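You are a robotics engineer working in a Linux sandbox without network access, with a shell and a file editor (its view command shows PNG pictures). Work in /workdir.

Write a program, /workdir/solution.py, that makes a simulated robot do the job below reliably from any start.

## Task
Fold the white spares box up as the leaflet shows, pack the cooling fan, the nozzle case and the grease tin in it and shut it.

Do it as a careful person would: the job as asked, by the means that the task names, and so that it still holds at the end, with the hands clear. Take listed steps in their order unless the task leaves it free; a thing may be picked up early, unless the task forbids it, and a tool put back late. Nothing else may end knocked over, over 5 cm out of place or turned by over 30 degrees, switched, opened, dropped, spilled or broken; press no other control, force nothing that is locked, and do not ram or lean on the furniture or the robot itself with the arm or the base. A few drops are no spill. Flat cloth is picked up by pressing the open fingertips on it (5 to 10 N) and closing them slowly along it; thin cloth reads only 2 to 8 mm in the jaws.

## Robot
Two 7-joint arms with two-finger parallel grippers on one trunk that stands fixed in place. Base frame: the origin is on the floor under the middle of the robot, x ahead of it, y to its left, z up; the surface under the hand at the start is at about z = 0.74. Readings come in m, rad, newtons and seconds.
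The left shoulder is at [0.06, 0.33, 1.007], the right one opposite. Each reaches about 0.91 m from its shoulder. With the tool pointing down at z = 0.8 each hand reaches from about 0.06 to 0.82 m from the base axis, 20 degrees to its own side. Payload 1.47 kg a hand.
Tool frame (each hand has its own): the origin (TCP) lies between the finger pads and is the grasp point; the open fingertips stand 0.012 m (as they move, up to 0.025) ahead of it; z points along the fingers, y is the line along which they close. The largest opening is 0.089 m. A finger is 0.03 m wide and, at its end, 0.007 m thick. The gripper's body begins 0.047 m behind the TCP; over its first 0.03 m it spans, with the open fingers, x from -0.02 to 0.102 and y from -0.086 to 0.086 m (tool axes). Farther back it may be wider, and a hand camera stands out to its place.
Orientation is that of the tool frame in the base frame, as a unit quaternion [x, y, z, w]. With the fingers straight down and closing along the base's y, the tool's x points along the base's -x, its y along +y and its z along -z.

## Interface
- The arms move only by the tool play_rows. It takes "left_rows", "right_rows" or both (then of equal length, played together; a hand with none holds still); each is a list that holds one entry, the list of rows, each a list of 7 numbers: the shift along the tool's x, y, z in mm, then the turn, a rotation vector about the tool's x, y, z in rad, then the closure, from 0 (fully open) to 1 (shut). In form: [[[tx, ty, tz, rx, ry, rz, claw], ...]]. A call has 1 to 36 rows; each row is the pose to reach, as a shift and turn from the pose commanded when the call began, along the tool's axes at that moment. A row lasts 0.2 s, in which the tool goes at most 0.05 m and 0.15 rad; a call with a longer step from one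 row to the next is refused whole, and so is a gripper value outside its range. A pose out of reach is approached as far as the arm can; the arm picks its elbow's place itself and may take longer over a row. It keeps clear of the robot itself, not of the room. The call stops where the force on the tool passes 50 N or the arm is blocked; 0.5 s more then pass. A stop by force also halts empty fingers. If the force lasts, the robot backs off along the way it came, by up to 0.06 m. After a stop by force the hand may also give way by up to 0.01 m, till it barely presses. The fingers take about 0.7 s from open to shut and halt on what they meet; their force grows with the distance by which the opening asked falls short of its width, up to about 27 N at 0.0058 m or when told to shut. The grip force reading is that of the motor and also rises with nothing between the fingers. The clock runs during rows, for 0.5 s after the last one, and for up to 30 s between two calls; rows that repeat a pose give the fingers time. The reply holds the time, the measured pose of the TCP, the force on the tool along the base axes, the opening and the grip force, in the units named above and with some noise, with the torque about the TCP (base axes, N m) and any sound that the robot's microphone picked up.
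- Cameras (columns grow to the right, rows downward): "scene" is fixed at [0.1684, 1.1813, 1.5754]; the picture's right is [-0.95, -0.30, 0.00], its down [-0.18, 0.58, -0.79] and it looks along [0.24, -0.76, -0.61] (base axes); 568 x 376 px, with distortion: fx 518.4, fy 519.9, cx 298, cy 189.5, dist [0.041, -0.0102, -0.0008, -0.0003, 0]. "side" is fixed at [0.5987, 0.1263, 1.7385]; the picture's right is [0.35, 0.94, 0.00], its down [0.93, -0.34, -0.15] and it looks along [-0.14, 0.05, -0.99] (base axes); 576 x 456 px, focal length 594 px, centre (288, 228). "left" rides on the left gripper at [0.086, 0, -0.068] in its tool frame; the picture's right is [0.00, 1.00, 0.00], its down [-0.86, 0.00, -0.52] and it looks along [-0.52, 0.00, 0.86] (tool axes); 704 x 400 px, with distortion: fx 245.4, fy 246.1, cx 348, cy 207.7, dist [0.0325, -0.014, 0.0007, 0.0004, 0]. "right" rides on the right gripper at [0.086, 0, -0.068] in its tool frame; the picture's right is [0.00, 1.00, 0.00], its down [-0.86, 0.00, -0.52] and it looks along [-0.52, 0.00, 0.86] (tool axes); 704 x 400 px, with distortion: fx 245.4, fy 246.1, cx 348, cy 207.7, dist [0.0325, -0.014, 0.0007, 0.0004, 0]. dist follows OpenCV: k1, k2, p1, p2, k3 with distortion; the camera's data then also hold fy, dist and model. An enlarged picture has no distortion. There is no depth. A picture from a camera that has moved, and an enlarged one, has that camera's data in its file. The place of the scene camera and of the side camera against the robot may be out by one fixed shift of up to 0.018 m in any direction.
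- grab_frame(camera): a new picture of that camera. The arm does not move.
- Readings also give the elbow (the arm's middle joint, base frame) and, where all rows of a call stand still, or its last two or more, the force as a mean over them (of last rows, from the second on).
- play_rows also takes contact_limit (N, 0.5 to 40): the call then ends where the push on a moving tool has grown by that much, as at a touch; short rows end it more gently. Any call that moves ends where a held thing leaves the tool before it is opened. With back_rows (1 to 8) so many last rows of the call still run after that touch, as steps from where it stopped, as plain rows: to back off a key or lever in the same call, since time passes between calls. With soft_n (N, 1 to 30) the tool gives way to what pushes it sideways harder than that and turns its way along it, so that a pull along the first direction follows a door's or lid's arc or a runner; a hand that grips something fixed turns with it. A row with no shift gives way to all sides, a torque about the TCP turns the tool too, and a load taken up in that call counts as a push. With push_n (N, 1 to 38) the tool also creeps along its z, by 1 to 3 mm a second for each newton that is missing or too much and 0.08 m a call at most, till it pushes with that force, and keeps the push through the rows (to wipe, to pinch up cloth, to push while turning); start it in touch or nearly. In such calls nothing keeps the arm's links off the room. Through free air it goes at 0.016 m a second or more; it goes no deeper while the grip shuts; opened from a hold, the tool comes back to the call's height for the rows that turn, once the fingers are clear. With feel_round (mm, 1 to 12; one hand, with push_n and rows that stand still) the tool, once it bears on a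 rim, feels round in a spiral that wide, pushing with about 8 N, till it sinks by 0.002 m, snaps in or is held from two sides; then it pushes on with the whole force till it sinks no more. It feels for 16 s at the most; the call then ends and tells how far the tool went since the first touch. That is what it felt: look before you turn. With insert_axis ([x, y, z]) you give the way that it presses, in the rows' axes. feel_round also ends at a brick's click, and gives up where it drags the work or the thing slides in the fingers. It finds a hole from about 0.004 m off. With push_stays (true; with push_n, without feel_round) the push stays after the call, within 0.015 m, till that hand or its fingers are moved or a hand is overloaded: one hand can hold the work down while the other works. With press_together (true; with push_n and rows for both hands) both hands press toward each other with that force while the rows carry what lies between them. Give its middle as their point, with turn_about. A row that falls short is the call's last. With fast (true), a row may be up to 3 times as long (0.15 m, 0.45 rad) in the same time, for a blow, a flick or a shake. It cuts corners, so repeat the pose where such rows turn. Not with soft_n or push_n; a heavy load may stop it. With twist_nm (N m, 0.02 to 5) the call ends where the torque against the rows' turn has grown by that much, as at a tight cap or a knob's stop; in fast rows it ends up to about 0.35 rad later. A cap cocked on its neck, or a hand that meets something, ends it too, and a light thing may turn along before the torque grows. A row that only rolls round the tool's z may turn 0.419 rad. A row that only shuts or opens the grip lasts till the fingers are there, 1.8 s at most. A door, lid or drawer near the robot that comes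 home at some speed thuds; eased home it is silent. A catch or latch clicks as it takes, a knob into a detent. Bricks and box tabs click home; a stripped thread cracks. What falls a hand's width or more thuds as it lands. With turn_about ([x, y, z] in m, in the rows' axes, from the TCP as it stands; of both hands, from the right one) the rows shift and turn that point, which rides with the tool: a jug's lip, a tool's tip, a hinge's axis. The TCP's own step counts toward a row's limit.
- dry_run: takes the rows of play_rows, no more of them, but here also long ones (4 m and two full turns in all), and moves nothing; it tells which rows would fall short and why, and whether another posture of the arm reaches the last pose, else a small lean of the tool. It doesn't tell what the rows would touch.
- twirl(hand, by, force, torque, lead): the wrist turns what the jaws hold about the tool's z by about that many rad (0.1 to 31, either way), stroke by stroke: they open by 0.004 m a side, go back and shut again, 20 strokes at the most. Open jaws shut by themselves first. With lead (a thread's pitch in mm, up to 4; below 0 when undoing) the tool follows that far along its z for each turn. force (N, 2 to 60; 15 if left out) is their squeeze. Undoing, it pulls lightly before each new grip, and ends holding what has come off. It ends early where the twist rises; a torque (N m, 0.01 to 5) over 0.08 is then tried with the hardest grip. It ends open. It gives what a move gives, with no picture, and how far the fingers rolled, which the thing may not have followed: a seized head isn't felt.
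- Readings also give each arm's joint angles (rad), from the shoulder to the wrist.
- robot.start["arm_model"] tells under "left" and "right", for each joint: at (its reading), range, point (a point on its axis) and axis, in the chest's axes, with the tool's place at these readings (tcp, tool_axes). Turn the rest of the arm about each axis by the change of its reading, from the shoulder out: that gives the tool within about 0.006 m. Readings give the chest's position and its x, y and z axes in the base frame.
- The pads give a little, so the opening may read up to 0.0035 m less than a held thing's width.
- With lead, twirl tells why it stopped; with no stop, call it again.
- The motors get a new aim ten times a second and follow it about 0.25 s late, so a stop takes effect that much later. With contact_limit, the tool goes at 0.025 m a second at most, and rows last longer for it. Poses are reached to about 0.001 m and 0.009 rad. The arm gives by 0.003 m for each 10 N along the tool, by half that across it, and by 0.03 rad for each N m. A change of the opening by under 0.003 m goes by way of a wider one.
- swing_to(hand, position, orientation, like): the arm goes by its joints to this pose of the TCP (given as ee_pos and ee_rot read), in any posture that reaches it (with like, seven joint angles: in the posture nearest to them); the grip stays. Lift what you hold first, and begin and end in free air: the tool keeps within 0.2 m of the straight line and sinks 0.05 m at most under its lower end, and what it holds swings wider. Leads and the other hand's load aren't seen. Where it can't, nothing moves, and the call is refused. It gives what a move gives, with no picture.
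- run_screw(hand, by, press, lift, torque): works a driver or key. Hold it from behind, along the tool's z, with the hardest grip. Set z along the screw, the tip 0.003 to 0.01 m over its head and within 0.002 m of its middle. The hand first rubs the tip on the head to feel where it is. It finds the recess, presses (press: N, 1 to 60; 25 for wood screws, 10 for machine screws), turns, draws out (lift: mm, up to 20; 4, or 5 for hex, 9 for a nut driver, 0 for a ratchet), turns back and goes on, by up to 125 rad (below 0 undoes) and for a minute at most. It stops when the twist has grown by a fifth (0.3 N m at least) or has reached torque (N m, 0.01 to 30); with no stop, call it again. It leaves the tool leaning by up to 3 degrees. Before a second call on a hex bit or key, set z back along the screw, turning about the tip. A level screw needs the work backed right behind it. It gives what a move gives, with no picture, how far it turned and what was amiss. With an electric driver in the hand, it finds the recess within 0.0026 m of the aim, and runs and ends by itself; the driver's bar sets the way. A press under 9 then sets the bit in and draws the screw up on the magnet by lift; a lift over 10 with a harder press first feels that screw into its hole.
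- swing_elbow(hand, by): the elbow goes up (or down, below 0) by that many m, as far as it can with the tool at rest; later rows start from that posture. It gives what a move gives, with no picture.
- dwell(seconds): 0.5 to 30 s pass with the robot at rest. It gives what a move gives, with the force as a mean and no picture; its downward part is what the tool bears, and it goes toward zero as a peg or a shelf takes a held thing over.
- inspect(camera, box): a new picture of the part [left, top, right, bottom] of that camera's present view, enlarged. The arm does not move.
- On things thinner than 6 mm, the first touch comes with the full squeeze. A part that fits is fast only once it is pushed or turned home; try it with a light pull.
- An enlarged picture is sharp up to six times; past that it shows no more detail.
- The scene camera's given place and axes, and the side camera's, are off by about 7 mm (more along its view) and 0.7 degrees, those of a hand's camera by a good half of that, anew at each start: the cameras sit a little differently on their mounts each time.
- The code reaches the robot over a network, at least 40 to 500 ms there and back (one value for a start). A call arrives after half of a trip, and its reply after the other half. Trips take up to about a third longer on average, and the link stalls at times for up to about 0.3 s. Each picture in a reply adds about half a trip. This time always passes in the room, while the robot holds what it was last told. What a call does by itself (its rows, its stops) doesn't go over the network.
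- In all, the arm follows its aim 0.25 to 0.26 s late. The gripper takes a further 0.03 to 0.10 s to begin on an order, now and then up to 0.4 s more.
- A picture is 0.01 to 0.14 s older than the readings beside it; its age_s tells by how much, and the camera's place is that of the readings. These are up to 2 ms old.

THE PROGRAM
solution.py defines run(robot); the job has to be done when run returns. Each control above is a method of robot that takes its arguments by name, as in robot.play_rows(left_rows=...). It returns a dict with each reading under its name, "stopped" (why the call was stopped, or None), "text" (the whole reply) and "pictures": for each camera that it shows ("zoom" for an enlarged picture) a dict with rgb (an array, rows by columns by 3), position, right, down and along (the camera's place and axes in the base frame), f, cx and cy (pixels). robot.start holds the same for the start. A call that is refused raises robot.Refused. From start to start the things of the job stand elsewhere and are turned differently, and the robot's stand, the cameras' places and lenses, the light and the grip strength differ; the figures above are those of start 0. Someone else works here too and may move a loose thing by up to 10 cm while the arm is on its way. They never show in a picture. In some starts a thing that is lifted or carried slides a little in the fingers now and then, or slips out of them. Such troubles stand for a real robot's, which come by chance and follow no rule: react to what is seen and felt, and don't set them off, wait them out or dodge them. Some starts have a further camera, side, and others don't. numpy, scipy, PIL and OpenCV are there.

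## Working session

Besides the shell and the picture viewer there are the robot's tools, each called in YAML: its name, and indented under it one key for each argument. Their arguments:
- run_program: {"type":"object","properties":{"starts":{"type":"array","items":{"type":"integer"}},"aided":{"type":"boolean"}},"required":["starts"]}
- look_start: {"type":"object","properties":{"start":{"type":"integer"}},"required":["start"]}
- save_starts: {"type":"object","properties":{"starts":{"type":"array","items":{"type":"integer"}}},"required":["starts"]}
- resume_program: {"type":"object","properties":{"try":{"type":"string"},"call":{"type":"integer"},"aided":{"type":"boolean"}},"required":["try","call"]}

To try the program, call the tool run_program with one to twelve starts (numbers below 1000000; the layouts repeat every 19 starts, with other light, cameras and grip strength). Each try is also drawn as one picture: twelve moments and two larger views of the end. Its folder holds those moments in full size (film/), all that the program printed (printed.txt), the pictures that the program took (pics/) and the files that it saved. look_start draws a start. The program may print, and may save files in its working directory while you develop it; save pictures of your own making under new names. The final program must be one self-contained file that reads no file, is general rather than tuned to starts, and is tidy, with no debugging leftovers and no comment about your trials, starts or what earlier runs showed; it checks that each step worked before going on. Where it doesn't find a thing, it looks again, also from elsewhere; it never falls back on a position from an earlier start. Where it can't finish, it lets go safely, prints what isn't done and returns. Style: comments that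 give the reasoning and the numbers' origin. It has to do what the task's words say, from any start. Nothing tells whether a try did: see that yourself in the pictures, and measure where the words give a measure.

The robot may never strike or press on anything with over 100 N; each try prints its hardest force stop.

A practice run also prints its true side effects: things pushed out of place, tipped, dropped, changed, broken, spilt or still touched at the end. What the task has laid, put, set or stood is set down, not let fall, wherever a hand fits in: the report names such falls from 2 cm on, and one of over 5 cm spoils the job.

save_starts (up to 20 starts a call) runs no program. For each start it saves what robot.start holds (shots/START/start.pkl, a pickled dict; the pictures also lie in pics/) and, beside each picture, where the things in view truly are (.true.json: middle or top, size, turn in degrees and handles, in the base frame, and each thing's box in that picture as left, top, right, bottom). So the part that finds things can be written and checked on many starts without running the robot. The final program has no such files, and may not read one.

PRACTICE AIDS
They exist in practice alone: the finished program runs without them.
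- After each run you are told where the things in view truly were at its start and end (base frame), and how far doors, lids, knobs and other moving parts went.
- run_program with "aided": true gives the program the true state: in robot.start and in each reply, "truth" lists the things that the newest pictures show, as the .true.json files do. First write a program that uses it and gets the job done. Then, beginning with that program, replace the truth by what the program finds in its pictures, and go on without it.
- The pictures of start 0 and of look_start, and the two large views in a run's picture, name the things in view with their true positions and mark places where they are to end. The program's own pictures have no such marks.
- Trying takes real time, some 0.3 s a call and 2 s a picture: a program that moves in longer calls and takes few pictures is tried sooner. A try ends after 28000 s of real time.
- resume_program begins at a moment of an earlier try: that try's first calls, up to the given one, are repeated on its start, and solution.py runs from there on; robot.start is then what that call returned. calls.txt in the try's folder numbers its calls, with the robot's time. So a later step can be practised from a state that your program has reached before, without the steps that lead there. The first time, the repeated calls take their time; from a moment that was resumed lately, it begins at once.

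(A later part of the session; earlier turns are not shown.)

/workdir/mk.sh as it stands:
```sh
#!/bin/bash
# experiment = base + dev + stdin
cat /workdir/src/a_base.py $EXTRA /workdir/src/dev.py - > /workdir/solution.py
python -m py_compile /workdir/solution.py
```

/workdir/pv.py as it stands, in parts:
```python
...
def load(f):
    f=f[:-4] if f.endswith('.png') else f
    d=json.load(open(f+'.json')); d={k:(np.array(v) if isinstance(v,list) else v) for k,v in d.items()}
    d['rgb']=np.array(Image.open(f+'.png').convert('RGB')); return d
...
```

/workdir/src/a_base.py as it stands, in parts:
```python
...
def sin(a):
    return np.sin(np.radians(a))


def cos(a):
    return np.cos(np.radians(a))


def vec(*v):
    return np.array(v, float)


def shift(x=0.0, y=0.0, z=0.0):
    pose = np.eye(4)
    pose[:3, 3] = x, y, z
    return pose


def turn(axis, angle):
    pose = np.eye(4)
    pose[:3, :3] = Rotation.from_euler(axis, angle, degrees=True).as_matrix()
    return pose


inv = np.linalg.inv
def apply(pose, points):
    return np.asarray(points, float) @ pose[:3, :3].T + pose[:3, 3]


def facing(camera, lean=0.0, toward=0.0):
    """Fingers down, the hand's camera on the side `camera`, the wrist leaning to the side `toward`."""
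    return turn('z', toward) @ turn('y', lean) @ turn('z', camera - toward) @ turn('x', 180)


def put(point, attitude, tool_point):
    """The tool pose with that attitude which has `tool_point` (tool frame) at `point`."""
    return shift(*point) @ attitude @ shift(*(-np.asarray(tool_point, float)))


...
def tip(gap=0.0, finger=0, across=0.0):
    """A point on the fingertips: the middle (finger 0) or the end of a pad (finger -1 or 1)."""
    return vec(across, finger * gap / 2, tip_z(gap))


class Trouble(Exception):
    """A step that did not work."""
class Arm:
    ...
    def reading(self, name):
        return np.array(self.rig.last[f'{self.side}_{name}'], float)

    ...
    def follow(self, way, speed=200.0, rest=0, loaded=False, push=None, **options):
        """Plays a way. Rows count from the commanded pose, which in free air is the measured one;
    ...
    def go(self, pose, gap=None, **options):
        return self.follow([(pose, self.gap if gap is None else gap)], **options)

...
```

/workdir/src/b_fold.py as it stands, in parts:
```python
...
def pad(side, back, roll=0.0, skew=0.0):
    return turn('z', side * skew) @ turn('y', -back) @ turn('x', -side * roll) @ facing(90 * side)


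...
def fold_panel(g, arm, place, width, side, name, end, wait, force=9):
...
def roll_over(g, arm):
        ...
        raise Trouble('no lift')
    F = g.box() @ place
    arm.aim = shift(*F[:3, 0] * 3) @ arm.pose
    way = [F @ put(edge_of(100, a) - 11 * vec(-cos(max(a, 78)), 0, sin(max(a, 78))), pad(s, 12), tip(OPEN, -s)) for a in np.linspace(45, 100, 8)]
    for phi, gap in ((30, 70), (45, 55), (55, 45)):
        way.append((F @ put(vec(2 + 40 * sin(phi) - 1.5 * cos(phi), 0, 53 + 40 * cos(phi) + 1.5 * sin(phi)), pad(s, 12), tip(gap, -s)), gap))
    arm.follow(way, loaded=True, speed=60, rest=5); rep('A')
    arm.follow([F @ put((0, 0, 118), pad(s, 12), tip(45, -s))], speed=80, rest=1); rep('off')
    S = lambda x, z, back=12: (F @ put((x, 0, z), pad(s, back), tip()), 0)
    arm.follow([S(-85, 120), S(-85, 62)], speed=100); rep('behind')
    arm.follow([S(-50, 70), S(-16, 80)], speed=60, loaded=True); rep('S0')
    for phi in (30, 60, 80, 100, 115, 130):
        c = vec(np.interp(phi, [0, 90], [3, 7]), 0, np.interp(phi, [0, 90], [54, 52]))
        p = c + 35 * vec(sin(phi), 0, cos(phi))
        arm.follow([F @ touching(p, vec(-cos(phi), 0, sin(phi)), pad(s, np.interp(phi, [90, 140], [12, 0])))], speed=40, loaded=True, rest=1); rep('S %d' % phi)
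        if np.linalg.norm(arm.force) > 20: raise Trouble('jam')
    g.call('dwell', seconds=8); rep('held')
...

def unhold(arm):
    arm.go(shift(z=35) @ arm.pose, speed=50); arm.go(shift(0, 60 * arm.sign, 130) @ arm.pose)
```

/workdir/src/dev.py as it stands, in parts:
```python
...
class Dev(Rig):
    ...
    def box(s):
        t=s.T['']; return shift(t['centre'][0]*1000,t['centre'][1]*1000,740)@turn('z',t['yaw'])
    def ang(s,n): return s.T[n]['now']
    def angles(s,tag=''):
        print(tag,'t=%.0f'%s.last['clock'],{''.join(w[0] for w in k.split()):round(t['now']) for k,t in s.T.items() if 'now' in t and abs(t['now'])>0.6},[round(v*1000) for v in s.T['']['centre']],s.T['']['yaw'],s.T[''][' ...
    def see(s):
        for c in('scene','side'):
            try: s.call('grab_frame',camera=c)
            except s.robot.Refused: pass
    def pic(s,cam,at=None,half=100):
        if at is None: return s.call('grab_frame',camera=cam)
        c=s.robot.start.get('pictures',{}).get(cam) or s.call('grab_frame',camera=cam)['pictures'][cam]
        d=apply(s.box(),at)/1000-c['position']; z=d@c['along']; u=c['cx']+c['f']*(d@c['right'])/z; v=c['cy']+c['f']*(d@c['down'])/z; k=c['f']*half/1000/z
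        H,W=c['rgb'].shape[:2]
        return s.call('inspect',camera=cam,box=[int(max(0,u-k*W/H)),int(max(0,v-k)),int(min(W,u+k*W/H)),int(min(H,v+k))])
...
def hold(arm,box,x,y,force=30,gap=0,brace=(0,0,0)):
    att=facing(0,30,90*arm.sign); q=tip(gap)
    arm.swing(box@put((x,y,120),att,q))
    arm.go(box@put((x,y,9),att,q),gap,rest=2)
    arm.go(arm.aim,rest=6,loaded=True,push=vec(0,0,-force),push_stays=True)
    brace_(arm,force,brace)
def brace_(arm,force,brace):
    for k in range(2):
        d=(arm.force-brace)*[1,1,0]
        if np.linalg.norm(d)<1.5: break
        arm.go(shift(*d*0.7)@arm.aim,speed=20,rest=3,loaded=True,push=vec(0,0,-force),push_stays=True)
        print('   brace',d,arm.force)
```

```bash
cd /workdir && head -32 runs/034_start11/printed.txt | cut -c1-220; sed -n 60,100p runs/034_start11/calls.txt | tr '\n' ';'
```

```text
   brace [-1.1 -1.5  0. ] [-1.  -0.9  7. ]
   brace [-10.8  -8.8   0. ] [ 2.5  2.8 33.9]
   brace [-1.5  2.7  0. ] [ 3.2  0.2 32.8]
edge [-48.6   0.3] [-4.3  6.1] 0.0 | lift [-47.9   4.3] [-10.3  -0.6] 4.8 | roll [-48.2   7. ] [-9.9 -0.5] 6.8 | up [-33.9  35.4] [-7.6  0.9] 46.0 | 
held t=70 {'ls': 150, 'lbe': -42, 'lfe': -42} [425, 35, 741] 0.0 0 [-4.8  1.5  7.6]
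off t=74 {'ls': 90, 'lbe': -22, 'lfe': -22} [425, 35, 741] 0.0 0    brace [8.3 0.3 0. ] [-3.6 -2.5 31. ]
   brace [ 0.4 -2.4  0. ] [-3.1  1.7 32.3]
edge [-48.4   0.4] [-9.7  1.8] 0.1 | lift [-47.7   5.4] [-7.8 -0.6] 5.8 | roll [-47.6   7.3] [-8.5 -1.6] 6.5 | up [-34.8  35.6] [-7.4  1.8] 43.5 | 
held t=127 {'rs': 147, 'rbe': -28, 'ls': 90, 'lbe': -22, 'rfe': -28, 'lfe': -22} [423, 35, 741] 1.0 0 [-5.3 -1.3  9. ]
off t=131 {'rs': 88, 'rbe': -14, 'ls': 90, 'lbe': -22, 'rfe': -14, 'lfe': -22} [423, 35, 741] 1.0 0 ear t=141 {'rs': 87, 'rbe': 136, 'ls': 90, 'lbe': -22, 'rfe': -14, 'lfe': -22} [423, 35, 741] 1.0 0 [-1.3  1.1  1. ]
ear t=154 {'rs': 85, 'rbe': 75, 'ls': 87, 'lbe': 144, 'rfe': -14, 'lfe': -22} [423, 35, 741] 1.0 0 [ 0.3 -0.2  1.3]
   brace [-10.    8.1   0. ] [ 2.1 -3.4 30.1]
   brace [ 2.  -0.4  0. ] [-1.1 -2.9 30.1]
ear t=203 {'rs': 81, 'rbe': 75, 'ls': 86, 'lbe': 79, 'rfe': 164, 'lfe': -22} [423, 31, 741] 0.0 0 [ 0.6 -0.7  1.4]
nudge t=211 {'rs': 92, 'rbe': 75, 'ls': 86, 'lbe': 79, 'rfe': 98, 'lfe': -22} [422, 31, 741] 0.0 0 [ 8.7  1.4 -3.4]
ear t=244 {'rs': 88, 'rbe': 75, 'ls': 82, 'lbe': 79, 'rfe': 98, 'lfe': 162} [422, 32, 741] 0.0 0 [ 0.6 -0.3  0.2]
nudge t=252 {'rs': 88, 'rbe': 75, 'ls': 92, 'lbe': 79, 'rfe': 98, 'lfe': 97} [422, 32, 741] 0.0 0 [-5.9  0.9 -0.6]
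ears t=254 {'rs': 88, 'rbe': 75, 'ls': 90, 'lbe': 79, 'rfe': 98, 'lfe': 97} [423, 32, 741] 0.0 0 
edge [-106.2    0.5] [-3.9  8. ] 0.1 | lift [-102.3    6.4] [-4.9  0.4] 2.0 | roll [-102.9    8.2] [-8.2  0.5] 2.5 | up [-82.2  60.9] [-4.5  2. ] 24.2 | 
A [55.1 81.9] F [-2.1  3.2] w44.9 g 0.8 [91, 37, 13, 100, 100, 90, 88] phi 51
off [ 22.  117.6] F [ 0.2 -0.2] w44.5 g 0.0 [47, 16, 1, 97, 98, 90, 88] phi -26
behind [-83.5  60. ] F [ 0.2 -0.2] w0.2 g 22.4 [47, 16, 1, 97, 98, 90, 88] phi -26
S0 [-15.3  79.2] F [-1.2 -0.6] w0.2 g 22.7 [79, 19, 2, 97, 98, 90, 88] phi 10
S 30 [17.2 86.6] F [-1.   0.3] w0.2 g 22.4 [91, 26, 5, 97, 98, 90, 88] phi 32
S 60 [34.5 73.5] F [-3.   2.5] w0.2 g 22.4 [91, 48, 12, 98, 98, 90, 88] phi 61
S 80 [41.6 60.8] F [-2.   2.2] w0.2 g 22.0 [91, 66, 12, 98, 98, 90, 88] phi 79
S 100 [43.4 50.7] F [-1.7  2.9] w0.2 g 22.9 [91, 81, 12, 98, 98, 90, 88] phi 94
S 115 [43.6 43.3] F [-1.3  3.5] w0.2 g 22.6 [91, 92, 12, 97, 97, 91, 91] phi 105
S 130 [42.  37.4] F [2.4 4.7] w0.2 g 22.7 [91, 97, 15, 95, 96, 92, 92] phi 113
held [41.7 36.9] F [1.9 4.4] w0.2 g 22.2 [90, 98, 15, 95, 95, 92, 92] phi 113
off [  2.1 112.3] F [-0.3  0.5] w0.2 g 22.6 [52, 57, 1, 94, 93, 90, 88] phi 20
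ready [ 4.5 50.8] F [-0.2 -0.7] w88.9 g 0.0 [52, 57, 1, 94, 93, 90, 88] phi 20
60 244.0 s dwell;61 247.0 s play_rows;62 249.3 s play_rows;63 251.5 s play_rows;64 254.0 s play_rows;65 257.2 s play_rows;66 259.2 s play_rows;67 261.0 s play_rows;68 263.3 s play_rows;69 265.1 s play_rows;70 266.7 s play_rows;71 269.0 s play_rows;72 274.6 s play_rows;73 276.4 s play_rows;74 279.1 s play_rows;75 281.1 s play_rows;76 283.1 s play_rows;77 284.8 s play_rows;78 286.1 s play_rows;79 287.5 s play_rows;80 288.7 s play_rows;81 289.8 s play_rows;82 298.6 s dwell;83 301.6 s play_rows;84 304.6 s play_rows;85 306.4 s play_rows;86 308.1 s play_rows;87 310.0 s play_rows;88 311.4 s play_rows;89 312.8 s play_rows;90 314.3 s play_rows;91 316.0 s play_rows;92 317.2 s play_rows;93 318.4 s play_rows;94 320.2 s play_rows;95 320.5 s grab_frame;96 322.8 s play_rows;97 324.1 s play_rows;98 324.3 s grab_frame;
```

```bash
cd /workdir && python - <<'E'
s=open('src/b_fold.py').read()
a=s.index("    S = lambda x, z, back=12"); b=s.index("def unhold")
s=s[:a]+'''    tuck_in(g, arm)


def tuck_in(g, arm):
    s = -1
    F = g.box() @ shift(0, -81.5, 0) @ turn('z', 90)
    def rep(tag):
        a = [round(g.ang(n)) for n in ('front wall', 'wall top', 'inner wall', 'left front ear', 'right front ear', 'left side', 'right side')]
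        print(tag, apply(inv(F) @ arm.pose, tip(arm.width, s))[[0, 2]], 'F', (F[:3, :3].T @ arm.force)[[0, 2]], 'w%.1f' % arm.width, 'g', arm.reading('grip_force'), a, 'phi', sum(a[:3]) - 90)
    B = lambda x, z, back, gap: (F @ put((x, 0, z), pad(s, back), tip(gap, s)), gap)
    arm.follow([B(-85, 125, 20, 48), B(-75, 80, 40, 48)], speed=100); rep('behind')
    arm.follow([B(-45, 72, 40, 48), B(-14, 82, 40, 48)], speed=60, loaded=True); rep('B0')
    def L(phi):
        c = vec(np.interp(phi, [90, 150], [0, 6.5]), 0, 51)
        d = np.interp(phi, [0, 90, 180], [34, 39, 42])
        b = c + d * vec(sin(phi), 0, cos(phi)) + 1.5 * vec(-cos(phi), 0, sin(phi))
        back = np.interp(phi, [60, 90, 120, 150], [40, 25, 10, 0])
        gap = 48 if phi < 100 else (b[0] + 1.5 + np.interp(phi, [100, 120, 180], [3, 0, -1])) / cos(back)
        return B(b[0], b[2], back, gap)
    for phi in (30, 60, 80, 100, 115, 130, 145, 160, 170, 180):
        arm.follow([L(phi)], speed=30, loaded=True, rest=1); rep('L %d' % phi)
        if np.linalg.norm(arm.force) > 20: raise Trouble('jam')
    arm.go(arm.aim, 0, loaded=True, rest=4); rep('shut')
    arm.go(arm.aim, 30, loaded=True, rest=4); rep('open')


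'''+s[b:]
open('src/b_fold.py','w').write(s)
E
EXTRA=src/b_fold.py ./mk.sh <<'E'
def run(robot):
    g=Dev(robot); g.see()
    tuck_in(g,g.right)
E
```

```text
(no output)
```

resume_program:
  try: "034_start11"
  call: 73
  aided: true

```text
start 11: the program ran to its end; ended at 299 s after 16 calls; force stops 0; side effects: spares box is still touched; spares box inner is still touched; picture: runs/035_start11/film.png
truly, at the start (base frame, m): white spares box middle [0.421, 0.008, 0.741], turned 1.0 degrees; cooling fan middle [0.449, -0.218, 0.75], turned 128.0 degrees; white spares box inside top [0.421, 0.01, 0.743], turned 1.0 degrees; nozzle case middle [0.314, -0.221, 0.75], turned -115.0 degrees; grease tin middle [0.62, -0.158, 0.75], turned -40.0 degrees; white spares box back wall middle [0.42, 0.114, 0.741], turned to -0.0 degrees (shut 90.0, open 0.0); white spares box right side middle [0.538, 0.009, 0.741], turned to 0.0 degrees (shut 90.0, open 0.0); white spares box right back ear middle [0.536, 0.115, 0.741], turned to 0.0 degrees (shut 90.0, open 0.0); white spares box lid middle [0.419, 0.215, 0.741], turned to 0.0 degrees (shut 90.0, open 0.0); white spares box front wall middle [0.423, -0.098, 0.741], turned to -0.0 degrees (shut 90.0, open 0.0); white spares box left side middle [0.305, 0.007, 0.741], turned to 0.0 degrees (shut 90.0, open 0.0); white spares box left back ear middle [0.304, 0.113, 0.741], turned to 0.0 degrees (shut 90.0, open 0.0); leaflet middle [0.703, 0.144, 0.873], turned -89.0 degrees; white spares box right lid wing middle [0.525, 0.219, 0.741], turned to 0.0 degrees (shut 90.0, open 0.0); white spares box right front ear middle [0.539, -0.098, 0.741], turned to -0.0 degrees (shut 90.0, open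 0.0); white spares box wall top middle [0.423, -0.126, 0.741], turned to -0.0 degrees (shut 90.0, open 0.0)
truly, at the end (base frame, m): white spares box middle [0.423, 0.032, 0.741], turned 0.0 degrees; cooling fan middle [0.449, -0.218, 0.75], turned 128.0 degrees; white spares box inside top [0.423, 0.034, 0.743], turned 0.0 degrees; nozzle case middle [0.314, -0.221, 0.75], turned -115.0 degrees; grease tin middle [0.62, -0.158, 0.75], turned -40.0 degrees; white spares box wall top middle [0.423, -0.047, 0.791], turned to 90.4 degrees (shut 90.0, open 0.0); white spares box inner wall middle [0.423, -0.033, 0.769], turned to 63.3 degrees (shut 90.0, open 0.0); white spares box front wall middle [0.423, -0.05, 0.766], turned to 88.4 degrees (shut 90.0, open 0.0); white spares box back wall middle [0.423, 0.138, 0.741], turned to 0.3 degrees (shut 90.0, open 0.0); white spares box right front ear middle [0.485, -0.046, 0.766], turned to 89.5 degrees (shut 90.0, open 0.0); white spares box left front ear middle [0.361, -0.046, 0.765], turned to 89.6 degrees (shut 90.0, open 0.0); white spares box left back ear middle [0.359, 0.116, 0.765], turned to 78.5 degrees (shut 90.0, open 0.0); white spares box right back ear middle [0.487, 0.118, 0.765], turned to 74.7 degrees (shut 90.0, open 0.0); white spares box left side middle [0.332, 0.032, 0.766], turned to 91.4 degrees (shut 90.0, open 0.0); white spares box right side middle [0.514, 0.032, 0.766], turned to 90.8 degrees (shut 90.0, open 0.0); white spares box lid middle [0.422, 0.239, 0.742], turned to -0.3 degrees (shut 90.0, open 0.0)
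truly, parts that move: white spares box back wall turns from 90 (shut) to 0 (open) degrees: -0 at the start, -0 to 0.3 on the way, 0.3 at the end; white spares box right side turns from 90 (shut) to 0 (open) degrees: 0 at the start, 0 to 146.6 on the way, 90.8 at the end; white spares box right back ear turns from 90 (shut) to 0 (open) degrees: 0 at the start, -27.9 to 135.9 on the way, 74.7 at the end; white spares box lid turns from 90 (shut) to 0 (open) degrees: 0 at the start, -0.3 to 0 on the way, -0.3 at the end; white spares box front wall turns from 90 (shut) to 0 (open) degrees: -0 at the start, -0 to 90.9 on the way, 88.4 at the end; white spares box left side turns from 90 (shut) to 0 (open) degrees: 0 at the start, 0 to 151.4 on the way, 91.4 at the end; white spares box left back ear turns from 90 (shut) to 0 (open) degrees: 0 at the start, -47.5 to 143.1 on the way, 78.5 at the end; white spares box right lid wing turns from 90 (shut) to 0 (open) degrees: 0 at the start, 0 to 0 on the way, 0 at the end
behind [-72.7  80. ] F [-0.2 -1.2] w48.0 g 0.0 [47, 16, 1, 97, 98, 91, 88] phi -26
B0 [-12.6  81.8] F [-0.5 -0.8] w48.0 g 0.1 [76, 21, 3, 97, 98, 91, 88] phi 10
L 30 [17.8 83.2] F [-1.9  0.2] w48.0 g 0.0 [91, 26, 6, 97, 98, 91, 88] phi 33
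L 60 [32.2 71.8] F [-2.5  3.7] w48.7 g 0.2 [91, 49, 11, 98, 98, 91, 88] phi 61
L 80 [39.8 60.7] F [-2.6  2.9] w48.7 g 0.3 [91, 68, 11, 98, 98, 91, 88] phi 80
L 100 [42.6 48.2] F [-0.6  4.7] w48.7 g 1.2 [91, 86, 12, 98, 98, 91, 89] phi 99
L 115 [41.8 40.5] F [-3.7  9.5] w45.1 g 3.8 [91, 96, 14, 97, 97, 92, 92] phi 111
L 130 [37.5 30.4] F [-5.8 10.4] w40.2 g 4.9 [91, 99, 29, 94, 94, 92, 92] phi 129
L 145 [32.3 22.7] F [-4.1  8.2] w33.6 g 4.2 [91, 99, 40, 93, 93, 92, 92] phi 140
L 160 [23.4 16. ] F [-3.6  6.1] w24.7 g 5.1 [91, 99, 56, 92, 92, 92, 92] phi 156
L 170 [21.4 15.6] F [-2.7 10.1] w23.3 g 17.0 [89, 97, 61, 91, 91, 92, 92] phi 157
L 180 [20.4 15.5] F [ 2.1 11.1] w22.3 g 25.1 [89, 96, 64, 90, 90, 92, 91] phi 159
shut [20.2 15.5] F [-0.5 13.9] w22.1 g 24.8 [89, 95, 65, 90, 90, 92, 91] phi 159
open [24.5 17.3] F [2.5 2.5] w30.0 g 1.4 [88, 90, 63, 90, 90, 91, 91] phi 151
```

```bash
cd /workdir && python - <<'E'
s=open('src/b_fold.py').read()
s=s.replace("d = np.interp(phi, [0, 90, 180], [34, 39, 42])","d = np.interp(phi, [0, 90, 130, 150, 165, 180], [34, 39, 40, 38, 33, 30])")
s=s.replace("""    arm.go(arm.aim, 30, loaded=True, rest=4); rep('open')
""","""    arm.go(shift(z=-6) @ arm.aim, 0, loaded=True, speed=10, rest=2); rep('down')
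    arm.go(arm.aim, 35, loaded=True, rest=4); rep('open')
""")
open('src/b_fold.py','w').write(s)
E
EXTRA=src/b_fold.py ./mk.sh <<'E'
def run(robot):
    g=Dev(robot); g.see()
    tuck_in(g,g.right)
E
```

```text
(no output)
```

resume_program:
  try: "034_start11"
  call: 73
  aided: true

```text
start 11: the program ran to its end; ended at 301 s after 17 calls; force stops 0; side effects: spares box is still touched; spares box inner is still touched; picture: runs/036_start11/film.png
truly, at the start (base frame, m): white spares box middle [0.421, 0.008, 0.741], turned 1.0 degrees; cooling fan middle [0.449, -0.218, 0.75], turned 128.0 degrees; white spares box inside top [0.421, 0.01, 0.743], turned 1.0 degrees; nozzle case middle [0.314, -0.221, 0.75], turned -115.0 degrees; grease tin middle [0.62, -0.158, 0.75], turned -40.0 degrees; white spares box back wall middle [0.42, 0.114, 0.741], turned to -0.0 degrees (shut 90.0, open 0.0); white spares box right side middle [0.538, 0.009, 0.741], turned to 0.0 degrees (shut 90.0, open 0.0); white spares box right back ear middle [0.536, 0.115, 0.741], turned to 0.0 degrees (shut 90.0, open 0.0); white spares box lid middle [0.419, 0.215, 0.741], turned to 0.0 degrees (shut 90.0, open 0.0); white spares box front wall middle [0.423, -0.098, 0.741], turned to -0.0 degrees (shut 90.0, open 0.0); white spares box left side middle [0.305, 0.007, 0.741], turned to 0.0 degrees (shut 90.0, open 0.0); white spares box left back ear middle [0.304, 0.113, 0.741], turned to 0.0 degrees (shut 90.0, open 0.0); leaflet middle [0.703, 0.144, 0.873], turned -89.0 degrees; white spares box right lid wing middle [0.525, 0.219, 0.741], turned to 0.0 degrees (shut 90.0, open 0.0); white spares box right front ear middle [0.539, -0.098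, 0.741], turned to -0.0 degrees (shut 90.0, open 0.0); white spares box wall top middle [0.423, -0.126, 0.741], turned to -0.0 degrees (shut 90.0, open 0.0)
truly, at the end (base frame, m): white spares box middle [0.422, 0.032, 0.741], turned 0.0 degrees; cooling fan middle [0.449, -0.218, 0.75], turned 128.0 degrees; white spares box inside top [0.422, 0.033, 0.743], turned 0.0 degrees; nozzle case middle [0.314, -0.221, 0.75], turned -115.0 degrees; grease tin middle [0.62, -0.158, 0.75], turned -40.0 degrees; white spares box wall top middle [0.422, -0.048, 0.791], turned to 88.2 degrees (shut 90.0, open 0.0); white spares box inner wall middle [0.422, -0.031, 0.771], turned to 58.8 degrees (shut 90.0, open 0.0); white spares box front wall middle [0.422, -0.051, 0.766], turned to 87.8 degrees (shut 90.0, open 0.0); white spares box back wall middle [0.423, 0.138, 0.742], turned to 0.3 degrees (shut 90.0, open 0.0); white spares box right front ear middle [0.484, -0.047, 0.766], turned to 89.5 degrees (shut 90.0, open 0.0); white spares box left front ear middle [0.361, -0.047, 0.765], turned to 89.6 degrees (shut 90.0, open 0.0); white spares box left back ear middle [0.359, 0.115, 0.765], turned to 78.5 degrees (shut 90.0, open 0.0); white spares box right back ear middle [0.487, 0.117, 0.765], turned to 74.7 degrees (shut 90.0, open 0.0); white spares box right side middle [0.513, 0.032, 0.766], turned to 90.9 degrees (shut 90.0, open 0.0); white spares box left side middle [0.331, 0.032, 0.766], turned to 91.4 degrees (shut 90.0, open 0.0); white spares box lid middle [0.423, 0.239, 0.742], turned to -0.3 degrees (shut 90.0, open 0.0)
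truly, parts that move: white spares box back wall turns from 90 (shut) to 0 (open) degrees: -0 at the start, -0 to 0.3 on the way, 0.3 at the end; white spares box right side turns from 90 (shut) to 0 (open) degrees: 0 at the start, 0 to 91.6 on the way, 90.9 at the end; white spares box right back ear turns from 90 (shut) to 0 (open) degrees: 0 at the start, 0 to 74.7 on the way, 74.7 at the end; white spares box lid turns from 90 (shut) to 0 (open) degrees: 0 at the start, -0.3 to 0 on the way, -0.3 at the end; white spares box front wall turns from 90 (shut) to 0 (open) degrees: -0 at the start, -0 to 90.8 on the way, 87.8 at the end; white spares box left side turns from 90 (shut) to 0 (open) degrees: 0 at the start, 0 to 91.6 on the way, 91.4 at the end; white spares box left back ear turns from 90 (shut) to 0 (open) degrees: 0 at the start, 0 to 78.5 on the way, 78.5 at the end; white spares box right lid wing turns from 90 (shut) to 0 (open) degrees: 0 at the start, 0 to 0 on the way, 0 at the end
behind [-73.3  79.1] F [-0.1 -1.2] w48.0 g 0.0 [47, 16, 1, 97, 98, 91, 88] phi -26
B0 [-12.3  82. ] F [-0.6 -0.4] w48.0 g 0.1 [76, 21, 3, 97, 98, 91, 88] phi 10
L 30 [17.5 82.9] F [-2.  -0.3] w48.0 g 0.1 [91, 26, 5, 97, 98, 91, 88] phi 32
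L 60 [32.5 71.9] F [-3.2  3.9] w48.8 g 1.1 [91, 48, 11, 97, 98, 91, 88] phi 60
L 80 [39.9 60.4] F [-2.9  3.2] w48.8 g 0.8 [91, 68, 11, 98, 98, 91, 88] phi 80
L 100 [35.8 45.3] F [-6.3  5.6] w39.9 g 3.9 [91, 90, 14, 98, 98, 91, 90] phi 105
L 115 [40.6 39.1] F [-1.8  5.3] w42.8 g 0.9 [91, 97, 13, 96, 96, 92, 92] phi 111
L 130 [36.5 28.9] F [-2.9  7. ] w37.9 g 3.4 [91, 99, 28, 94, 94, 92, 92] phi 128
L 145 [30.8 24.1] F [-4.1  7.9] w32.0 g 4.5 [91, 99, 40, 93, 93, 92, 92] phi 140
L 160 [21.7 20.5] F [-3.4  5.4] w22.9 g 6.3 [91, 99, 56, 92, 92, 92, 92] phi 156
L 170 [18.9 20.6] F [-1.   1.1] w20.9 g 16.2 [89, 97, 61, 90, 90, 92, 92] phi 157
L 180 [17.9 21. ] F [ 5.6 -0.2] w20.2 g 25.4 [89, 95, 65, 90, 90, 92, 91] phi 159
shut [17.7 21.1] F [ 4.5 -0.3] w20.2 g 25.3 [89, 94, 66, 90, 90, 92, 91] phi 159
down [17.5 21.1] F [1.  9.1] w20.2 g 25.0 [89, 93, 67, 90, 90, 92, 91] phi 159
open [25.8 23.4] F [3.2 0.9] w35.8 g 0.9 [88, 88, 59, 90, 90, 91, 91] phi 145
```

```bash
cd /workdir && python - <<'E'
s=open('src/b_fold.py').read()
a=s.index("    for phi in (30, 60, 80, 100, 115"); b=s.index("def unhold")
s=s[:a]+'''    arm.follow([L(30), L(60), L(80), L(95)], speed=50, loaded=True); rep('L')
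    for x, z, back in ((45, 40, 15), (44, 30, 8), (43, 20, 2), (43, 10, 0), (43, 4.5, 0)):
        arm.follow([B(x, z, back, 48 if back > 10 else 45)], speed=30, loaded=True, rest=1); rep('D')
        if np.linalg.norm(arm.force) > 20: raise Trouble('jam')
    for gap in (32, 22, 16, 10, 0):
        arm.follow([B(max(gap, 9.5) - 1.5, 4.5, 0, max(gap, 9.5))[:1] + (gap,)], speed=20, loaded=True, rest=2); rep('C')
    arm.go(arm.aim, 25, loaded=True, rest=4); rep('open')


'''+s[b:]
open('src/b_fold.py','w').write(s)
E
EXTRA=src/b_fold.py ./mk.sh <<'E'
def run(robot):
    g=Dev(robot); g.see()
    tuck_in(g,g.right)
E
```

```text
(no output)
```

resume_program:
  try: "034_start11"
  call: 73
  aided: true

```text
start 11: the program ran to its end; ended at 300 s after 16 calls; force stops 0; side effects: spares box is still touched; spares box front is still touched; spares box inner is still touched; picture: runs/037_start11/film.png
truly, at the start (base frame, m): white spares box middle [0.421, 0.008, 0.741], turned 1.0 degrees; cooling fan middle [0.449, -0.218, 0.75], turned 128.0 degrees; white spares box inside top [0.421, 0.01, 0.743], turned 1.0 degrees; nozzle case middle [0.314, -0.221, 0.75], turned -115.0 degrees; grease tin middle [0.62, -0.158, 0.75], turned -40.0 degrees; white spares box back wall middle [0.42, 0.114, 0.741], turned to -0.0 degrees (shut 90.0, open 0.0); white spares box right side middle [0.538, 0.009, 0.741], turned to 0.0 degrees (shut 90.0, open 0.0); white spares box right back ear middle [0.536, 0.115, 0.741], turned to 0.0 degrees (shut 90.0, open 0.0); white spares box lid middle [0.419, 0.215, 0.741], turned to 0.0 degrees (shut 90.0, open 0.0); white spares box front wall middle [0.423, -0.098, 0.741], turned to -0.0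 degrees (shut 90.0, open 0.0); white spares box left side middle [0.305, 0.007, 0.741], turned to 0.0 degrees (shut 90.0, open 0.0); white spares box left back ear middle [0.304, 0.113, 0.741], turned to 0.0 degrees (shut 90.0, open 0.0); leaflet middle [0.703, 0.144, 0.873], turned -89.0 degrees; white spares box right lid wing middle [0.525, 0.219, 0.741], turned to 0.0 degrees (shut 90.0, open 0.0); white spares box right front ear middle [0.539, -0.098, 0.741], turned to -0.0 degrees (shut 90.0, open 0.0); white spares box wall top middle [0.423, -0.126, 0.741], turned to -0.0 degrees (shut 90.0, open 0.0)
truly, at the end (base frame, m): white spares box middle [0.423, 0.032, 0.741], turned 0.0 degrees; cooling fan middle [0.449, -0.218, 0.75], turned 128.0 degrees; white spares box inside top [0.423, 0.034, 0.743], turned 0.0 degrees; nozzle case middle [0.314, -0.221, 0.75], turned -115.0 degrees; grease tin middle [0.62, -0.158, 0.75], turned -40.0 degrees; white spares box wall top middle [0.423, -0.046, 0.79], turned to 96.1 degrees (shut 90.0, open 0.0); white spares box inner wall middle [0.423, -0.031, 0.768], turned to 56.0 degrees (shut 90.0, open 0.0); white spares box front wall middle [0.423, -0.049, 0.766], turned to 90.5 degrees (shut 90.0, open 0.0); white spares box back wall middle [0.423, 0.138, 0.741], turned to 0.2 degrees (shut 90.0, open 0.0); white spares box right front ear middle [0.485, -0.046, 0.766], turned to 90.0 degrees (shut 90.0, open 0.0); white spares box left front ear middle [0.361, -0.046, 0.765], turned to 90.0 degrees (shut 90.0, open 0.0); white spares box left back ear middle [0.359, 0.116, 0.765], turned to 78.5 degrees (shut 90.0, open 0.0); white spares box right back ear middle [0.487, 0.118, 0.766], turned to 74.7 degrees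 (shut 90.0, open 0.0); white spares box left side middle [0.332, 0.032, 0.766], turned to 91.4 degrees (shut 90.0, open 0.0); white spares box right side middle [0.514, 0.032, 0.766], turned to 90.3 degrees (shut 90.0, open 0.0); white spares box lid middle [0.422, 0.239, 0.742], turned to -0.2 degrees (shut 90.0, open 0.0)
truly, parts that move: white spares box back wall turns from 90 (shut) to 0 (open) degrees: -0 at the start, -0 to 0.2 on the way, 0.2 at the end; white spares box right side turns from 90 (shut) to 0 (open) degrees: 0 at the start, 0 to 91.6 on the way, 90.3 at the end; white spares box right back ear turns from 90 (shut) to 0 (open) degrees: 0 at the start, 0 to 74.7 on the way, 74.7 at the end; white spares box lid turns from 90 (shut) to 0 (open) degrees: 0 at the start, -0.2 to 0 on the way, -0.2 at the end; white spares box front wall turns from 90 (shut) to 0 (open) degrees: -0 at the start, -0 to 90.8 on the way, 90.5 at the end; white spares box left side turns from 90 (shut) to 0 (open) degrees: 0 at the start, 0 to 91.6 on the way, 91.4 at the end; white spares box left back ear turns from 90 (shut) to 0 (open) degrees: 0 at the start, 0 to 78.5 on the way, 78.5 at the end; white spares box right lid wing turns from 90 (shut) to 0 (open) degrees: 0 at the start, 0 to 0 on the way, 0 at the end
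behind [-73.1  79.9] F [-0.1 -1.2] w48.0 g 0.0 [47, 16, 1, 97, 98, 91, 88] phi -26
B0 [-12.2  81.8] F [-0.4 -0.7] w48.0 g 0.1 [76, 21, 3, 97, 98, 91, 88] phi 10
L [42.8 51.6] F [-1.   3.9] w49.4 g 1.1 [91, 81, 12, 98, 98, 91, 88] phi 94
D [46.5 44.6] F [-5.8  9.1] w51.3 g 5.5 [91, 87, 14, 98, 98, 91, 90] phi 102
D [45.9 36.6] F [-8.6 12.9] w49.5 g 7.9 [91, 95, 17, 97, 97, 92, 92] phi 113
D [44.9 24.9] F [-5.9 10.7] w48.4 g 7.2 [91, 99, 30, 94, 94, 92, 92] phi 130
D [44.5 15.1] F [-7.4 10.4] w49.1 g 8.0 [91, 99, 42, 93, 93, 92, 92] phi 142
D [44.4 10. ] F [-7.2  9.2] w49.7 g 7.2 [91, 99, 49, 93, 93, 92, 92] phi 149
C [38.9  9.3] F [-3.2  7.4] w44.0 g 20.6 [90, 98, 59, 91, 91, 92, 92] phi 157
C [37.1 10.9] F [2.5 6.1] w42.0 g 21.0 [89, 98, 61, 90, 90, 92, 92] phi 158
C [35.5 12.1] F [5.6 8.5] w40.4 g 18.4 [89, 97, 62, 90, 90, 92, 92] phi 158
C [33.  14.7] F [ 8.1 12.3] w38.0 g 18.4 [89, 97, 62, 90, 90, 92, 92] phi 158
C [33.  14.8] F [ 7.9 12.3] w38.0 g 18.0 [89, 97, 62, 90, 90, 92, 92] phi 158
open [25.4 17.1] F [-6.4  5.4] w26.8 g 4.0 [90, 96, 56, 90, 90, 91, 90] phi 152
```

```bash
cd /workdir && python - <<'E'
s=open('src/b_fold.py').read()
s=s.replace("d = np.interp(phi, [0, 90, 130, 150, 165, 180], [34, 39, 40, 38, 33, 30])","d = np.interp(phi, [0, 90, 150], [34, 39, 41])")
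s=s.replace("back = np.interp(phi, [60, 90, 120, 150], [40, 25, 10, 0])","back = np.interp(phi, [60, 90, 120, 150], [40, 30, 18, 6])")
a=s.index("    arm.follow([L(30), L(60), L(80), L(95)]"); b=s.index("    for gap in (32, 22")
s=s[:a]+'''    arm.follow([L(30), L(60), L(80), L(95)], speed=50, loaded=True); rep('L')
    arm.follow([L(110), L(125), L(140), L(153)], speed=40, loaded=True, rest=2); rep('L')
    for x, z, back in ((30, 11, 3), (33, 7, 0), (35, 3, 0)):
        arm.follow([B(x, z, back, x + 2.5)], speed=20, loaded=True, rest=1); rep('D')
        if np.linalg.norm(arm.force) > 20: raise Trouble('jam')
'''+s[b:].replace("(32, 22, 16, 10, 0)","(28, 22, 16, 10, 0)")
open('src/b_fold.py','w').write(s)
E
EXTRA=src/b_fold.py ./mk.sh <<'E'
def run(robot):
    g=Dev(robot); g.see()
    tuck_in(g,g.right)
E
```

```text
(no output)
```

resume_program:
  try: "034_start11"
  call: 73
  aided: true

```text
start 11: the program ran to its end; ended at 300 s after 15 calls; force stops 0; side effects: spares box is still touched; picture: runs/038_start11/film.png
truly, at the start (base frame, m): white spares box middle [0.421, 0.008, 0.741], turned 1.0 degrees; cooling fan middle [0.449, -0.218, 0.75], turned 128.0 degrees; white spares box inside top [0.421, 0.01, 0.743], turned 1.0 degrees; nozzle case middle [0.314, -0.221, 0.75], turned -115.0 degrees; grease tin middle [0.62, -0.158, 0.75], turned -40.0 degrees; white spares box back wall middle [0.42, 0.114, 0.741], turned to -0.0 degrees (shut 90.0, open 0.0); white spares box right side middle [0.538, 0.009, 0.741], turned to 0.0 degrees (shut 90.0, open 0.0); white spares box right back ear middle [0.536, 0.115, 0.741], turned to 0.0 degrees (shut 90.0, open 0.0); white spares box lid middle [0.419, 0.215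, 0.741], turned to 0.0 degrees (shut 90.0, open 0.0); white spares box front wall middle [0.423, -0.098, 0.741], turned to -0.0 degrees (shut 90.0, open 0.0); white spares box left side middle [0.305, 0.007, 0.741], turned to 0.0 degrees (shut 90.0, open 0.0); white spares box left back ear middle [0.304, 0.113, 0.741], turned to 0.0 degrees (shut 90.0, open 0.0); leaflet middle [0.703, 0.144, 0.873], turned -89.0 degrees; white spares box right lid wing middle [0.525, 0.219, 0.741], turned to 0.0 degrees (shut 90.0, open 0.0); white spares box right front ear middle [0.539, -0.098, 0.741], turned to -0.0 degrees (shut 90.0, open 0.0); white spares box wall top middle [0.423, -0.126, 0.741], turned to -0.0 degrees (shut 90.0, open 0.0)
truly, at the end (base frame, m): white spares box middle [0.423, 0.032, 0.741], turned 0.0 degrees; cooling fan middle [0.449, -0.218, 0.75], turned 128.0 degrees; white spares box inside top [0.423, 0.034, 0.743], turned 0.0 degrees; nozzle case middle [0.314, -0.221, 0.75], turned -115.0 degrees; grease tin middle [0.62, -0.158, 0.75], turned -40.0 degrees; white spares box inner wall middle [0.423, -0.043, 0.768], turned to 100.3 degrees (shut 90.0, open 0.0); white spares box front wall middle [0.423, -0.05, 0.766], turned to 89.5 degrees (shut 90.0, open 0.0); white spares box wall top middle [0.423, -0.047, 0.791], turned to 78.7 degrees (shut 90.0, open 0.0); white spares box back wall middle [0.423, 0.138, 0.741], turned to 0.3 degrees (shut 90.0, open 0.0); white spares box left front ear middle [0.361, -0.047, 0.765], turned to 89.6 degrees (shut 90.0, open 0.0); white spares box right front ear middle [0.485, -0.047, 0.767], turned to 89.6 degrees (shut 90.0, open 0.0); white spares box left back ear middle [0.358, 0.115, 0.765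], turned to 78.5 degrees (shut 90.0, open 0.0); white spares box right back ear middle [0.488, 0.117, 0.766], turned to 74.7 degrees (shut 90.0, open 0.0); white spares box left side middle [0.332, 0.032, 0.766], turned to 91.0 degrees (shut 90.0, open 0.0); white spares box right side middle [0.515, 0.032, 0.766], turned to 89.0 degrees (shut 90.0, open 0.0); white spares box lid middle [0.423, 0.239, 0.742], turned to -0.3 degrees (shut 90.0, open 0.0)
truly, parts that move: white spares box back wall turns from 90 (shut) to 0 (open) degrees: -0 at the start, -0 to 0.3 on the way, 0.3 at the end; white spares box right side turns from 90 (shut) to 0 (open) degrees: 0 at the start, 0 to 91.4 on the way, 89 at the end; white spares box right back ear turns from 90 (shut) to 0 (open) degrees: 0 at the start, 0 to 74.7 on the way, 74.7 at the end; white spares box lid turns from 90 (shut) to 0 (open) degrees: 0 at the start, -0.3 to 0 on the way, -0.3 at the end; white spares box front wall turns from 90 (shut) to 0 (open) degrees: -0 at the start, -0 to 90.9 on the way, 89.5 at the end; white spares box left side turns from 90 (shut) to 0 (open) degrees: 0 at the start, 0 to 91.5 on the way, 91 at the end; white spares box left back ear turns from 90 (shut) to 0 (open) degrees: 0 at the start, 0 to 78.5 on the way, 78.5 at the end; white spares box right lid wing turns from 90 (shut) to 0 (open) degrees: 0 at the start, 0 to 0 on the way, 0 at the end
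behind [-73.1  79.9] F [-0.1 -1.2] w48.0 g 0.0 [47, 16, 1, 97, 98, 91, 88] phi -26
B0 [-12.2  81.8] F [-0.4 -0.7] w48.0 g 0.1 [76, 21, 3, 97, 98, 91, 88] phi 10
L [41.9 52.7] F [-5.9  7.1] w50.0 g 3.3 [91, 80, 12, 101, 101, 91, 88] phi 93
L [28.1 19.7] F [-6.5  9.2] w29.6 g 5.4 [91, 98, 47, 93, 93, 92, 91] phi 146
D [31.2 13.9] F [-3.6  5.5] w32.6 g 3.3 [91, 98, 48, 93, 93, 92, 91] phi 147
D [35.7  8.6] F [-0.8  3.2] w37.2 g 3.2 [90, 98, 46, 93, 93, 92, 91] phi 144
D [38.6  4.3] F [-0.1  4.3] w40.7 g 7.9 [88, 96, 42, 90, 90, 91, 90] phi 136
C [29.2  3.8] F [-1.3  0.7] w31.0 g 8.7 [89, 97, 56, 90, 90, 91, 90] phi 152
C [24.3  4.1] F [-1.  -1.2] w26.1 g 11.6 [89, 96, 64, 90, 90, 91, 90] phi 159
C [19.6  4.2] F [ 2.4 -1.8] w21.3 g 14.7 [89, 83, 82, 90, 90, 91, 89] phi 164
C [13.4  4.3] F [ 2.  -1.7] w14.9 g 12.0 [89, 72, 102, 90, 90, 91, 89] phi 173
C [7.6 4.1] F [-2.6  1.4] w9.3 g 28.3 [90, 71, 109, 90, 90, 91, 89] phi 180
open [17.6  5. ] F [0.3 0.1] w25.0 g 0.1 [90, 79, 100, 90, 90, 91, 89] phi 179
```

```bash
cd /workdir && cat >> src/b_fold.py <<'E'


def seat(g, arm):
    F = g.box() @ shift(0, -78.2, 0)
    att = facing(0)
    arm.follow([shift(z=65) @ arm.pose], speed=80)
    arm.follow([(F @ put((0, 0, 75), pad(-1, 0) , tip()) , 0)][:0] + [(F @ turn('z', 90) @ put((0, 0, 72), pad(-1, 0), tip()), 0)], rest=3)
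    arm.go(F @ turn('z', 90) @ put((0, 0, 57), pad(-1, 0), tip()), 0, speed=40, rest=1)
    for n in (8, 16, 25):
        arm.go(arm.aim, loaded=True, rest=6, push=vec(0, 0, -n)); g.angles('seat %d' % n); print(arm.force, apply(inv(F) @ arm.pose, tip()))
        print([l[:200] for l in g.last['text'].split('\n') if not l.startswith(('truth', 'left_', 'right_', 'chest'))][:6])
    arm.go(shift(z=40) @ arm.pose, speed=60, rest=1); g.angles('off')
E
EXTRA=src/b_fold.py ./mk.sh <<'E'
def run(robot):
    g=Dev(robot); g.see()
    tuck_in(g,g.right); seat(g,g.right)
    unhold(g.left); g.angles(); g.pic('right'); g.pic('left')
E
```

```text
(no output)
```

resume_program:
  try: "034_start11"
  call: 73
  aided: true

```text
start 11: the program ran to its end; ended at 317 s after 26 calls; force stops 0; side effects: none; picture: runs/039_start11/film.png
truly, at the start (base frame, m): white spares box middle [0.421, 0.008, 0.741], turned 1.0 degrees; cooling fan middle [0.449, -0.218, 0.75], turned 128.0 degrees; white spares box inside top [0.421, 0.01, 0.743], turned 1.0 degrees; nozzle case middle [0.314, -0.221, 0.75], turned -115.0 degrees; grease tin middle [0.62, -0.158, 0.75], turned -40.0 degrees; white spares box back wall middle [0.42, 0.114, 0.741], turned to -0.0 degrees (shut 90.0, open 0.0); white spares box right side middle [0.538, 0.009, 0.741], turned to 0.0 degrees (shut 90.0, open 0.0); white spares box right back ear middle [0.536, 0.115, 0.741], turned to 0.0 degrees (shut 90.0, open 0.0); white spares box lid middle [0.419, 0.215, 0.741], turned to 0.0 degrees (shut 90.0, open 0.0); white spares box front wall middle [0.423, -0.098, 0.741], turned to -0.0 degrees (shut 90.0, open 0.0); white spares box left side middle [0.305, 0.007, 0.741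], turned to 0.0 degrees (shut 90.0, open 0.0); white spares box left back ear middle [0.304, 0.113, 0.741], turned to 0.0 degrees (shut 90.0, open 0.0); leaflet middle [0.703, 0.144, 0.873], turned -89.0 degrees; white spares box right lid wing middle [0.525, 0.219, 0.741], turned to 0.0 degrees (shut 90.0, open 0.0); white spares box right front ear middle [0.539, -0.098, 0.741], turned to -0.0 degrees (shut 90.0, open 0.0); white spares box wall top middle [0.423, -0.126, 0.741], turned to -0.0 degrees (shut 90.0, open 0.0)
truly, at the end (base frame, m): white spares box middle [0.419, 0.036, 0.741], turned 0.0 degrees; cooling fan middle [0.449, -0.218, 0.75], turned 128.0 degrees; white spares box inside top [0.419, 0.037, 0.743], turned 0.0 degrees; nozzle case middle [0.314, -0.221, 0.75], turned -115.0 degrees; grease tin middle [0.62, -0.158, 0.75], turned -40.0 degrees; white spares box wall top middle [0.419, -0.043, 0.791], turned to 88.6 degrees (shut 90.0, open 0.0); white spares box inner wall middle [0.419, -0.039, 0.767], turned to 90.5 degrees (shut 90.0, open 0.0); white spares box front wall middle [0.419, -0.046, 0.766], turned to 89.4 degrees (shut 90.0, open 0.0); white spares box right front ear middle [0.481, -0.043, 0.766], turned to 89.6 degrees (shut 90.0, open 0.0); white spares box left front ear middle [0.357, -0.043, 0.765], turned to 89.6 degrees (shut 90.0, open 0.0); white spares box right side middle [0.511, 0.036, 0.766], turned to 89.2 degrees (shut 90.0, open 0.0); white spares box left side middle [0.328, 0.035, 0.766], turned to 91.0 degrees (shut 90.0, open 0.0); white spares box left back ear middle [0.354, 0.119, 0.765], turned to 78.5 degrees (shut 90.0, open 0.0); white spares box right back ear middle [0.484, 0.121, 0.766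], turned to 74.7 degrees (shut 90.0, open 0.0); white spares box back wall middle [0.419, 0.142, 0.741], turned to 0.0 degrees (shut 90.0, open 0.0); white spares box lid middle [0.418, 0.243, 0.741], turned to -0.0 degrees (shut 90.0, open 0.0)
truly, parts that move: white spares box back wall turns from 90 (shut) to 0 (open) degrees: -0 at the start, -0 to 0.3 on the way, 0 at the end; white spares box right side turns from 90 (shut) to 0 (open) degrees: 0 at the start, 0 to 91.5 on the way, 89.2 at the end; white spares box right back ear turns from 90 (shut) to 0 (open) degrees: 0 at the start, 0 to 74.7 on the way, 74.7 at the end; white spares box lid turns from 90 (shut) to 0 (open) degrees: 0 at the start, -0.3 to 0 on the way, -0 at the end; white spares box front wall turns from 90 (shut) to 0 (open) degrees: -0 at the start, -0 to 90.9 on the way, 89.4 at the end; white spares box left side turns from 90 (shut) to 0 (open) degrees: 0 at the start, 0 to 91.5 on the way, 91 at the end; white spares box left back ear turns from 90 (shut) to 0 (open) degrees: 0 at the start, 0 to 78.5 on the way, 78.5 at the end; white spares box right lid wing turns from 90 (shut) to 0 (open) degrees: 0 at the start, 0 to 0 on the way, 0 at the end
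behind [-73.1  79.9] F [-0.1 -1.2] w48.0 g 0.0 [47, 16, 1, 97, 98, 91, 88] phi -26
B0 [-12.2  81.8] F [-0.4 -0.7] w48.0 g 0.1 [76, 21, 3, 97, 98, 91, 88] phi 10
L [41.9 52.7] F [-5.9  7.1] w50.0 g 3.3 [91, 80, 12, 101, 101, 91, 88] phi 93
L [28.7 19.5] F [-5.3  7.7] w30.0 g 5.0 [91, 98, 47, 93, 93, 92, 92] phi 146
D [32.4 14.4] F [-2.  6.] w33.8 g 3.1 [91, 98, 47, 93, 93, 92, 92] phi 146
D [35.1  7. ] F [-1.  2.] w36.4 g 3.4 [89, 96, 48, 92, 92, 91, 91] phi 143
D [37.   4.3] F [-1.1  3.1] w39.1 g 4.2 [88, 95, 46, 90, 90, 91, 90] phi 139
C [29.3  4. ] F [-2.1  0.8] w31.1 g 6.4 [89, 96, 56, 90, 90, 91, 90] phi 151
C [24.2  4.2] F [-1.1 -1.1] w26.1 g 11.6 [89, 96, 63, 90, 90, 91, 90] phi 158
C [19.4  4.4] F [-0.5 -1.2] w21.2 g 12.9 [89, 82, 84, 90, 90, 91, 89] phi 165
C [13.6  4.2] F [-0.9 -0.5] w15.2 g 13.0 [89, 72, 101, 90, 90, 91, 89] phi 172
C [7.4 4.1] F [-4.3  0.9] w9.2 g 27.3 [90, 71, 109, 90, 90, 91, 89] phi 180
open [15.3  4.8] F [0.6 0.4] w25.0 g 0.0 [90, 78, 102, 90, 90, 91, 89] phi 180
  TEXT heard: click, click
seat 8 t=306 {'lbe': 78, 'rbe': 75, 'iw': 98, 'ls': 91, 'rs': 89, 'wt': 81, 'fw': 90, 'rfe': 90, 'lfe': 90} [423, 32, 741] 0.0 0 [-4.2 -0.5  8.8] [ 1.   0.3 51.7]
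['clock: 306.5', "right joints allow a turn about the tool's z of: [2.443, -4.363]", 'heard: click, click']
seat 16 t=309 {'lbe': 78, 'rbe': 75, 'iw': 97, 'ls': 91, 'rs': 89, 'wt': 82, 'fw': 90, 'rfe': 91, 'lfe': 90} [423, 32, 741] 0.0 0 [-6.6 -3.5 15.9] [ 1.1  0.7 51.4]
['clock: 308.7', "right joints allow a turn about the tool's z of: [2.443, -4.363]"]
seat 25 t=311 {'lbe': 78, 'rbe': 75, 'iw': 91, 'ls': 91, 'rs': 89, 'wt': 88, 'fw': 91, 'rfe': 91, 'lfe': 91} [423, 32, 741] 0.0 0 [-7.4 -5.  24.5] [ 1.   0.9 50.9]
['clock: 310.8', "right joints allow a turn about the tool's z of: [2.443, -4.363]"]
off t=313 {'lbe': 78, 'rbe': 75, 'iw': 90, 'ls': 91, 'rs': 89, 'wt': 89, 'fw': 89, 'rfe': 90, 'lfe': 90} [423, 32, 741] 0.0 0  t=316 {'lbe': 78, 'rbe': 75, 'iw': 90, 'ls': 91, 'rs': 89, 'wt': 89, 'fw': 89, 'rfe': 90, 'lfe': 90} [419, 36, 741] 0.0 0
```

```bash
cd /workdir && tail -3 runs/039_start11/calls.txt; python - <<'E'
import json
t=json.load(open('shots/0/pics/000_side.true.json'))
for x in (t if isinstance(t,list) else t['things']): print(x['name'], x.get('handles',''))
E
EXTRA=src/b_fold.py ./mk.sh <<'E'
def run(robot):
    g=Dev(robot); g.see(); L,R=g.left,g.right
    L.go(g.box()@put((0,330,200),facing(90),tip()))
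    hold(R,g.box(),0,170,30,brace=g.box()[:3,0]*3)
    fold_panel(g,L,shift(-88,240,0),41,1,'left lid wing',168,15)
    brace_(R,30,-g.box()[:3,0]*3)
    fold_panel(g,L,shift(88,240,0)@turn('z',180),41,-1,'right lid wing',168,15)
    brace_(R,30,-g.box()[:3,1]*3)
    fold_panel(g,L,shift(0,284,0)@turn('z',-90),41,1,'lid flap',135,0)
    g.pic('left')
E
```

```text
97 315.7 s play_rows
98 316.0 s grab_frame
99 316.4 s grab_frame
white spares box 
cooling fan 
white spares box inside 
nozzle case 
grease tin 
white spares box left back ear [[0.402, 0.367, 0.741]]
white spares box left side 
white spares box back wall 
white spares box left lid wing [[0.366, 0.456, 0.741]]
white spares box left front ear [[0.462, 0.118, 0.741]]
white spares box lid 
white spares box front wall 
white spares box wall top 
white spares box right back ear [[0.613, 0.419, 0.741]]
white spares box right side 
white spares box inner wall [[0.576, 0.096, 0.741]]
```

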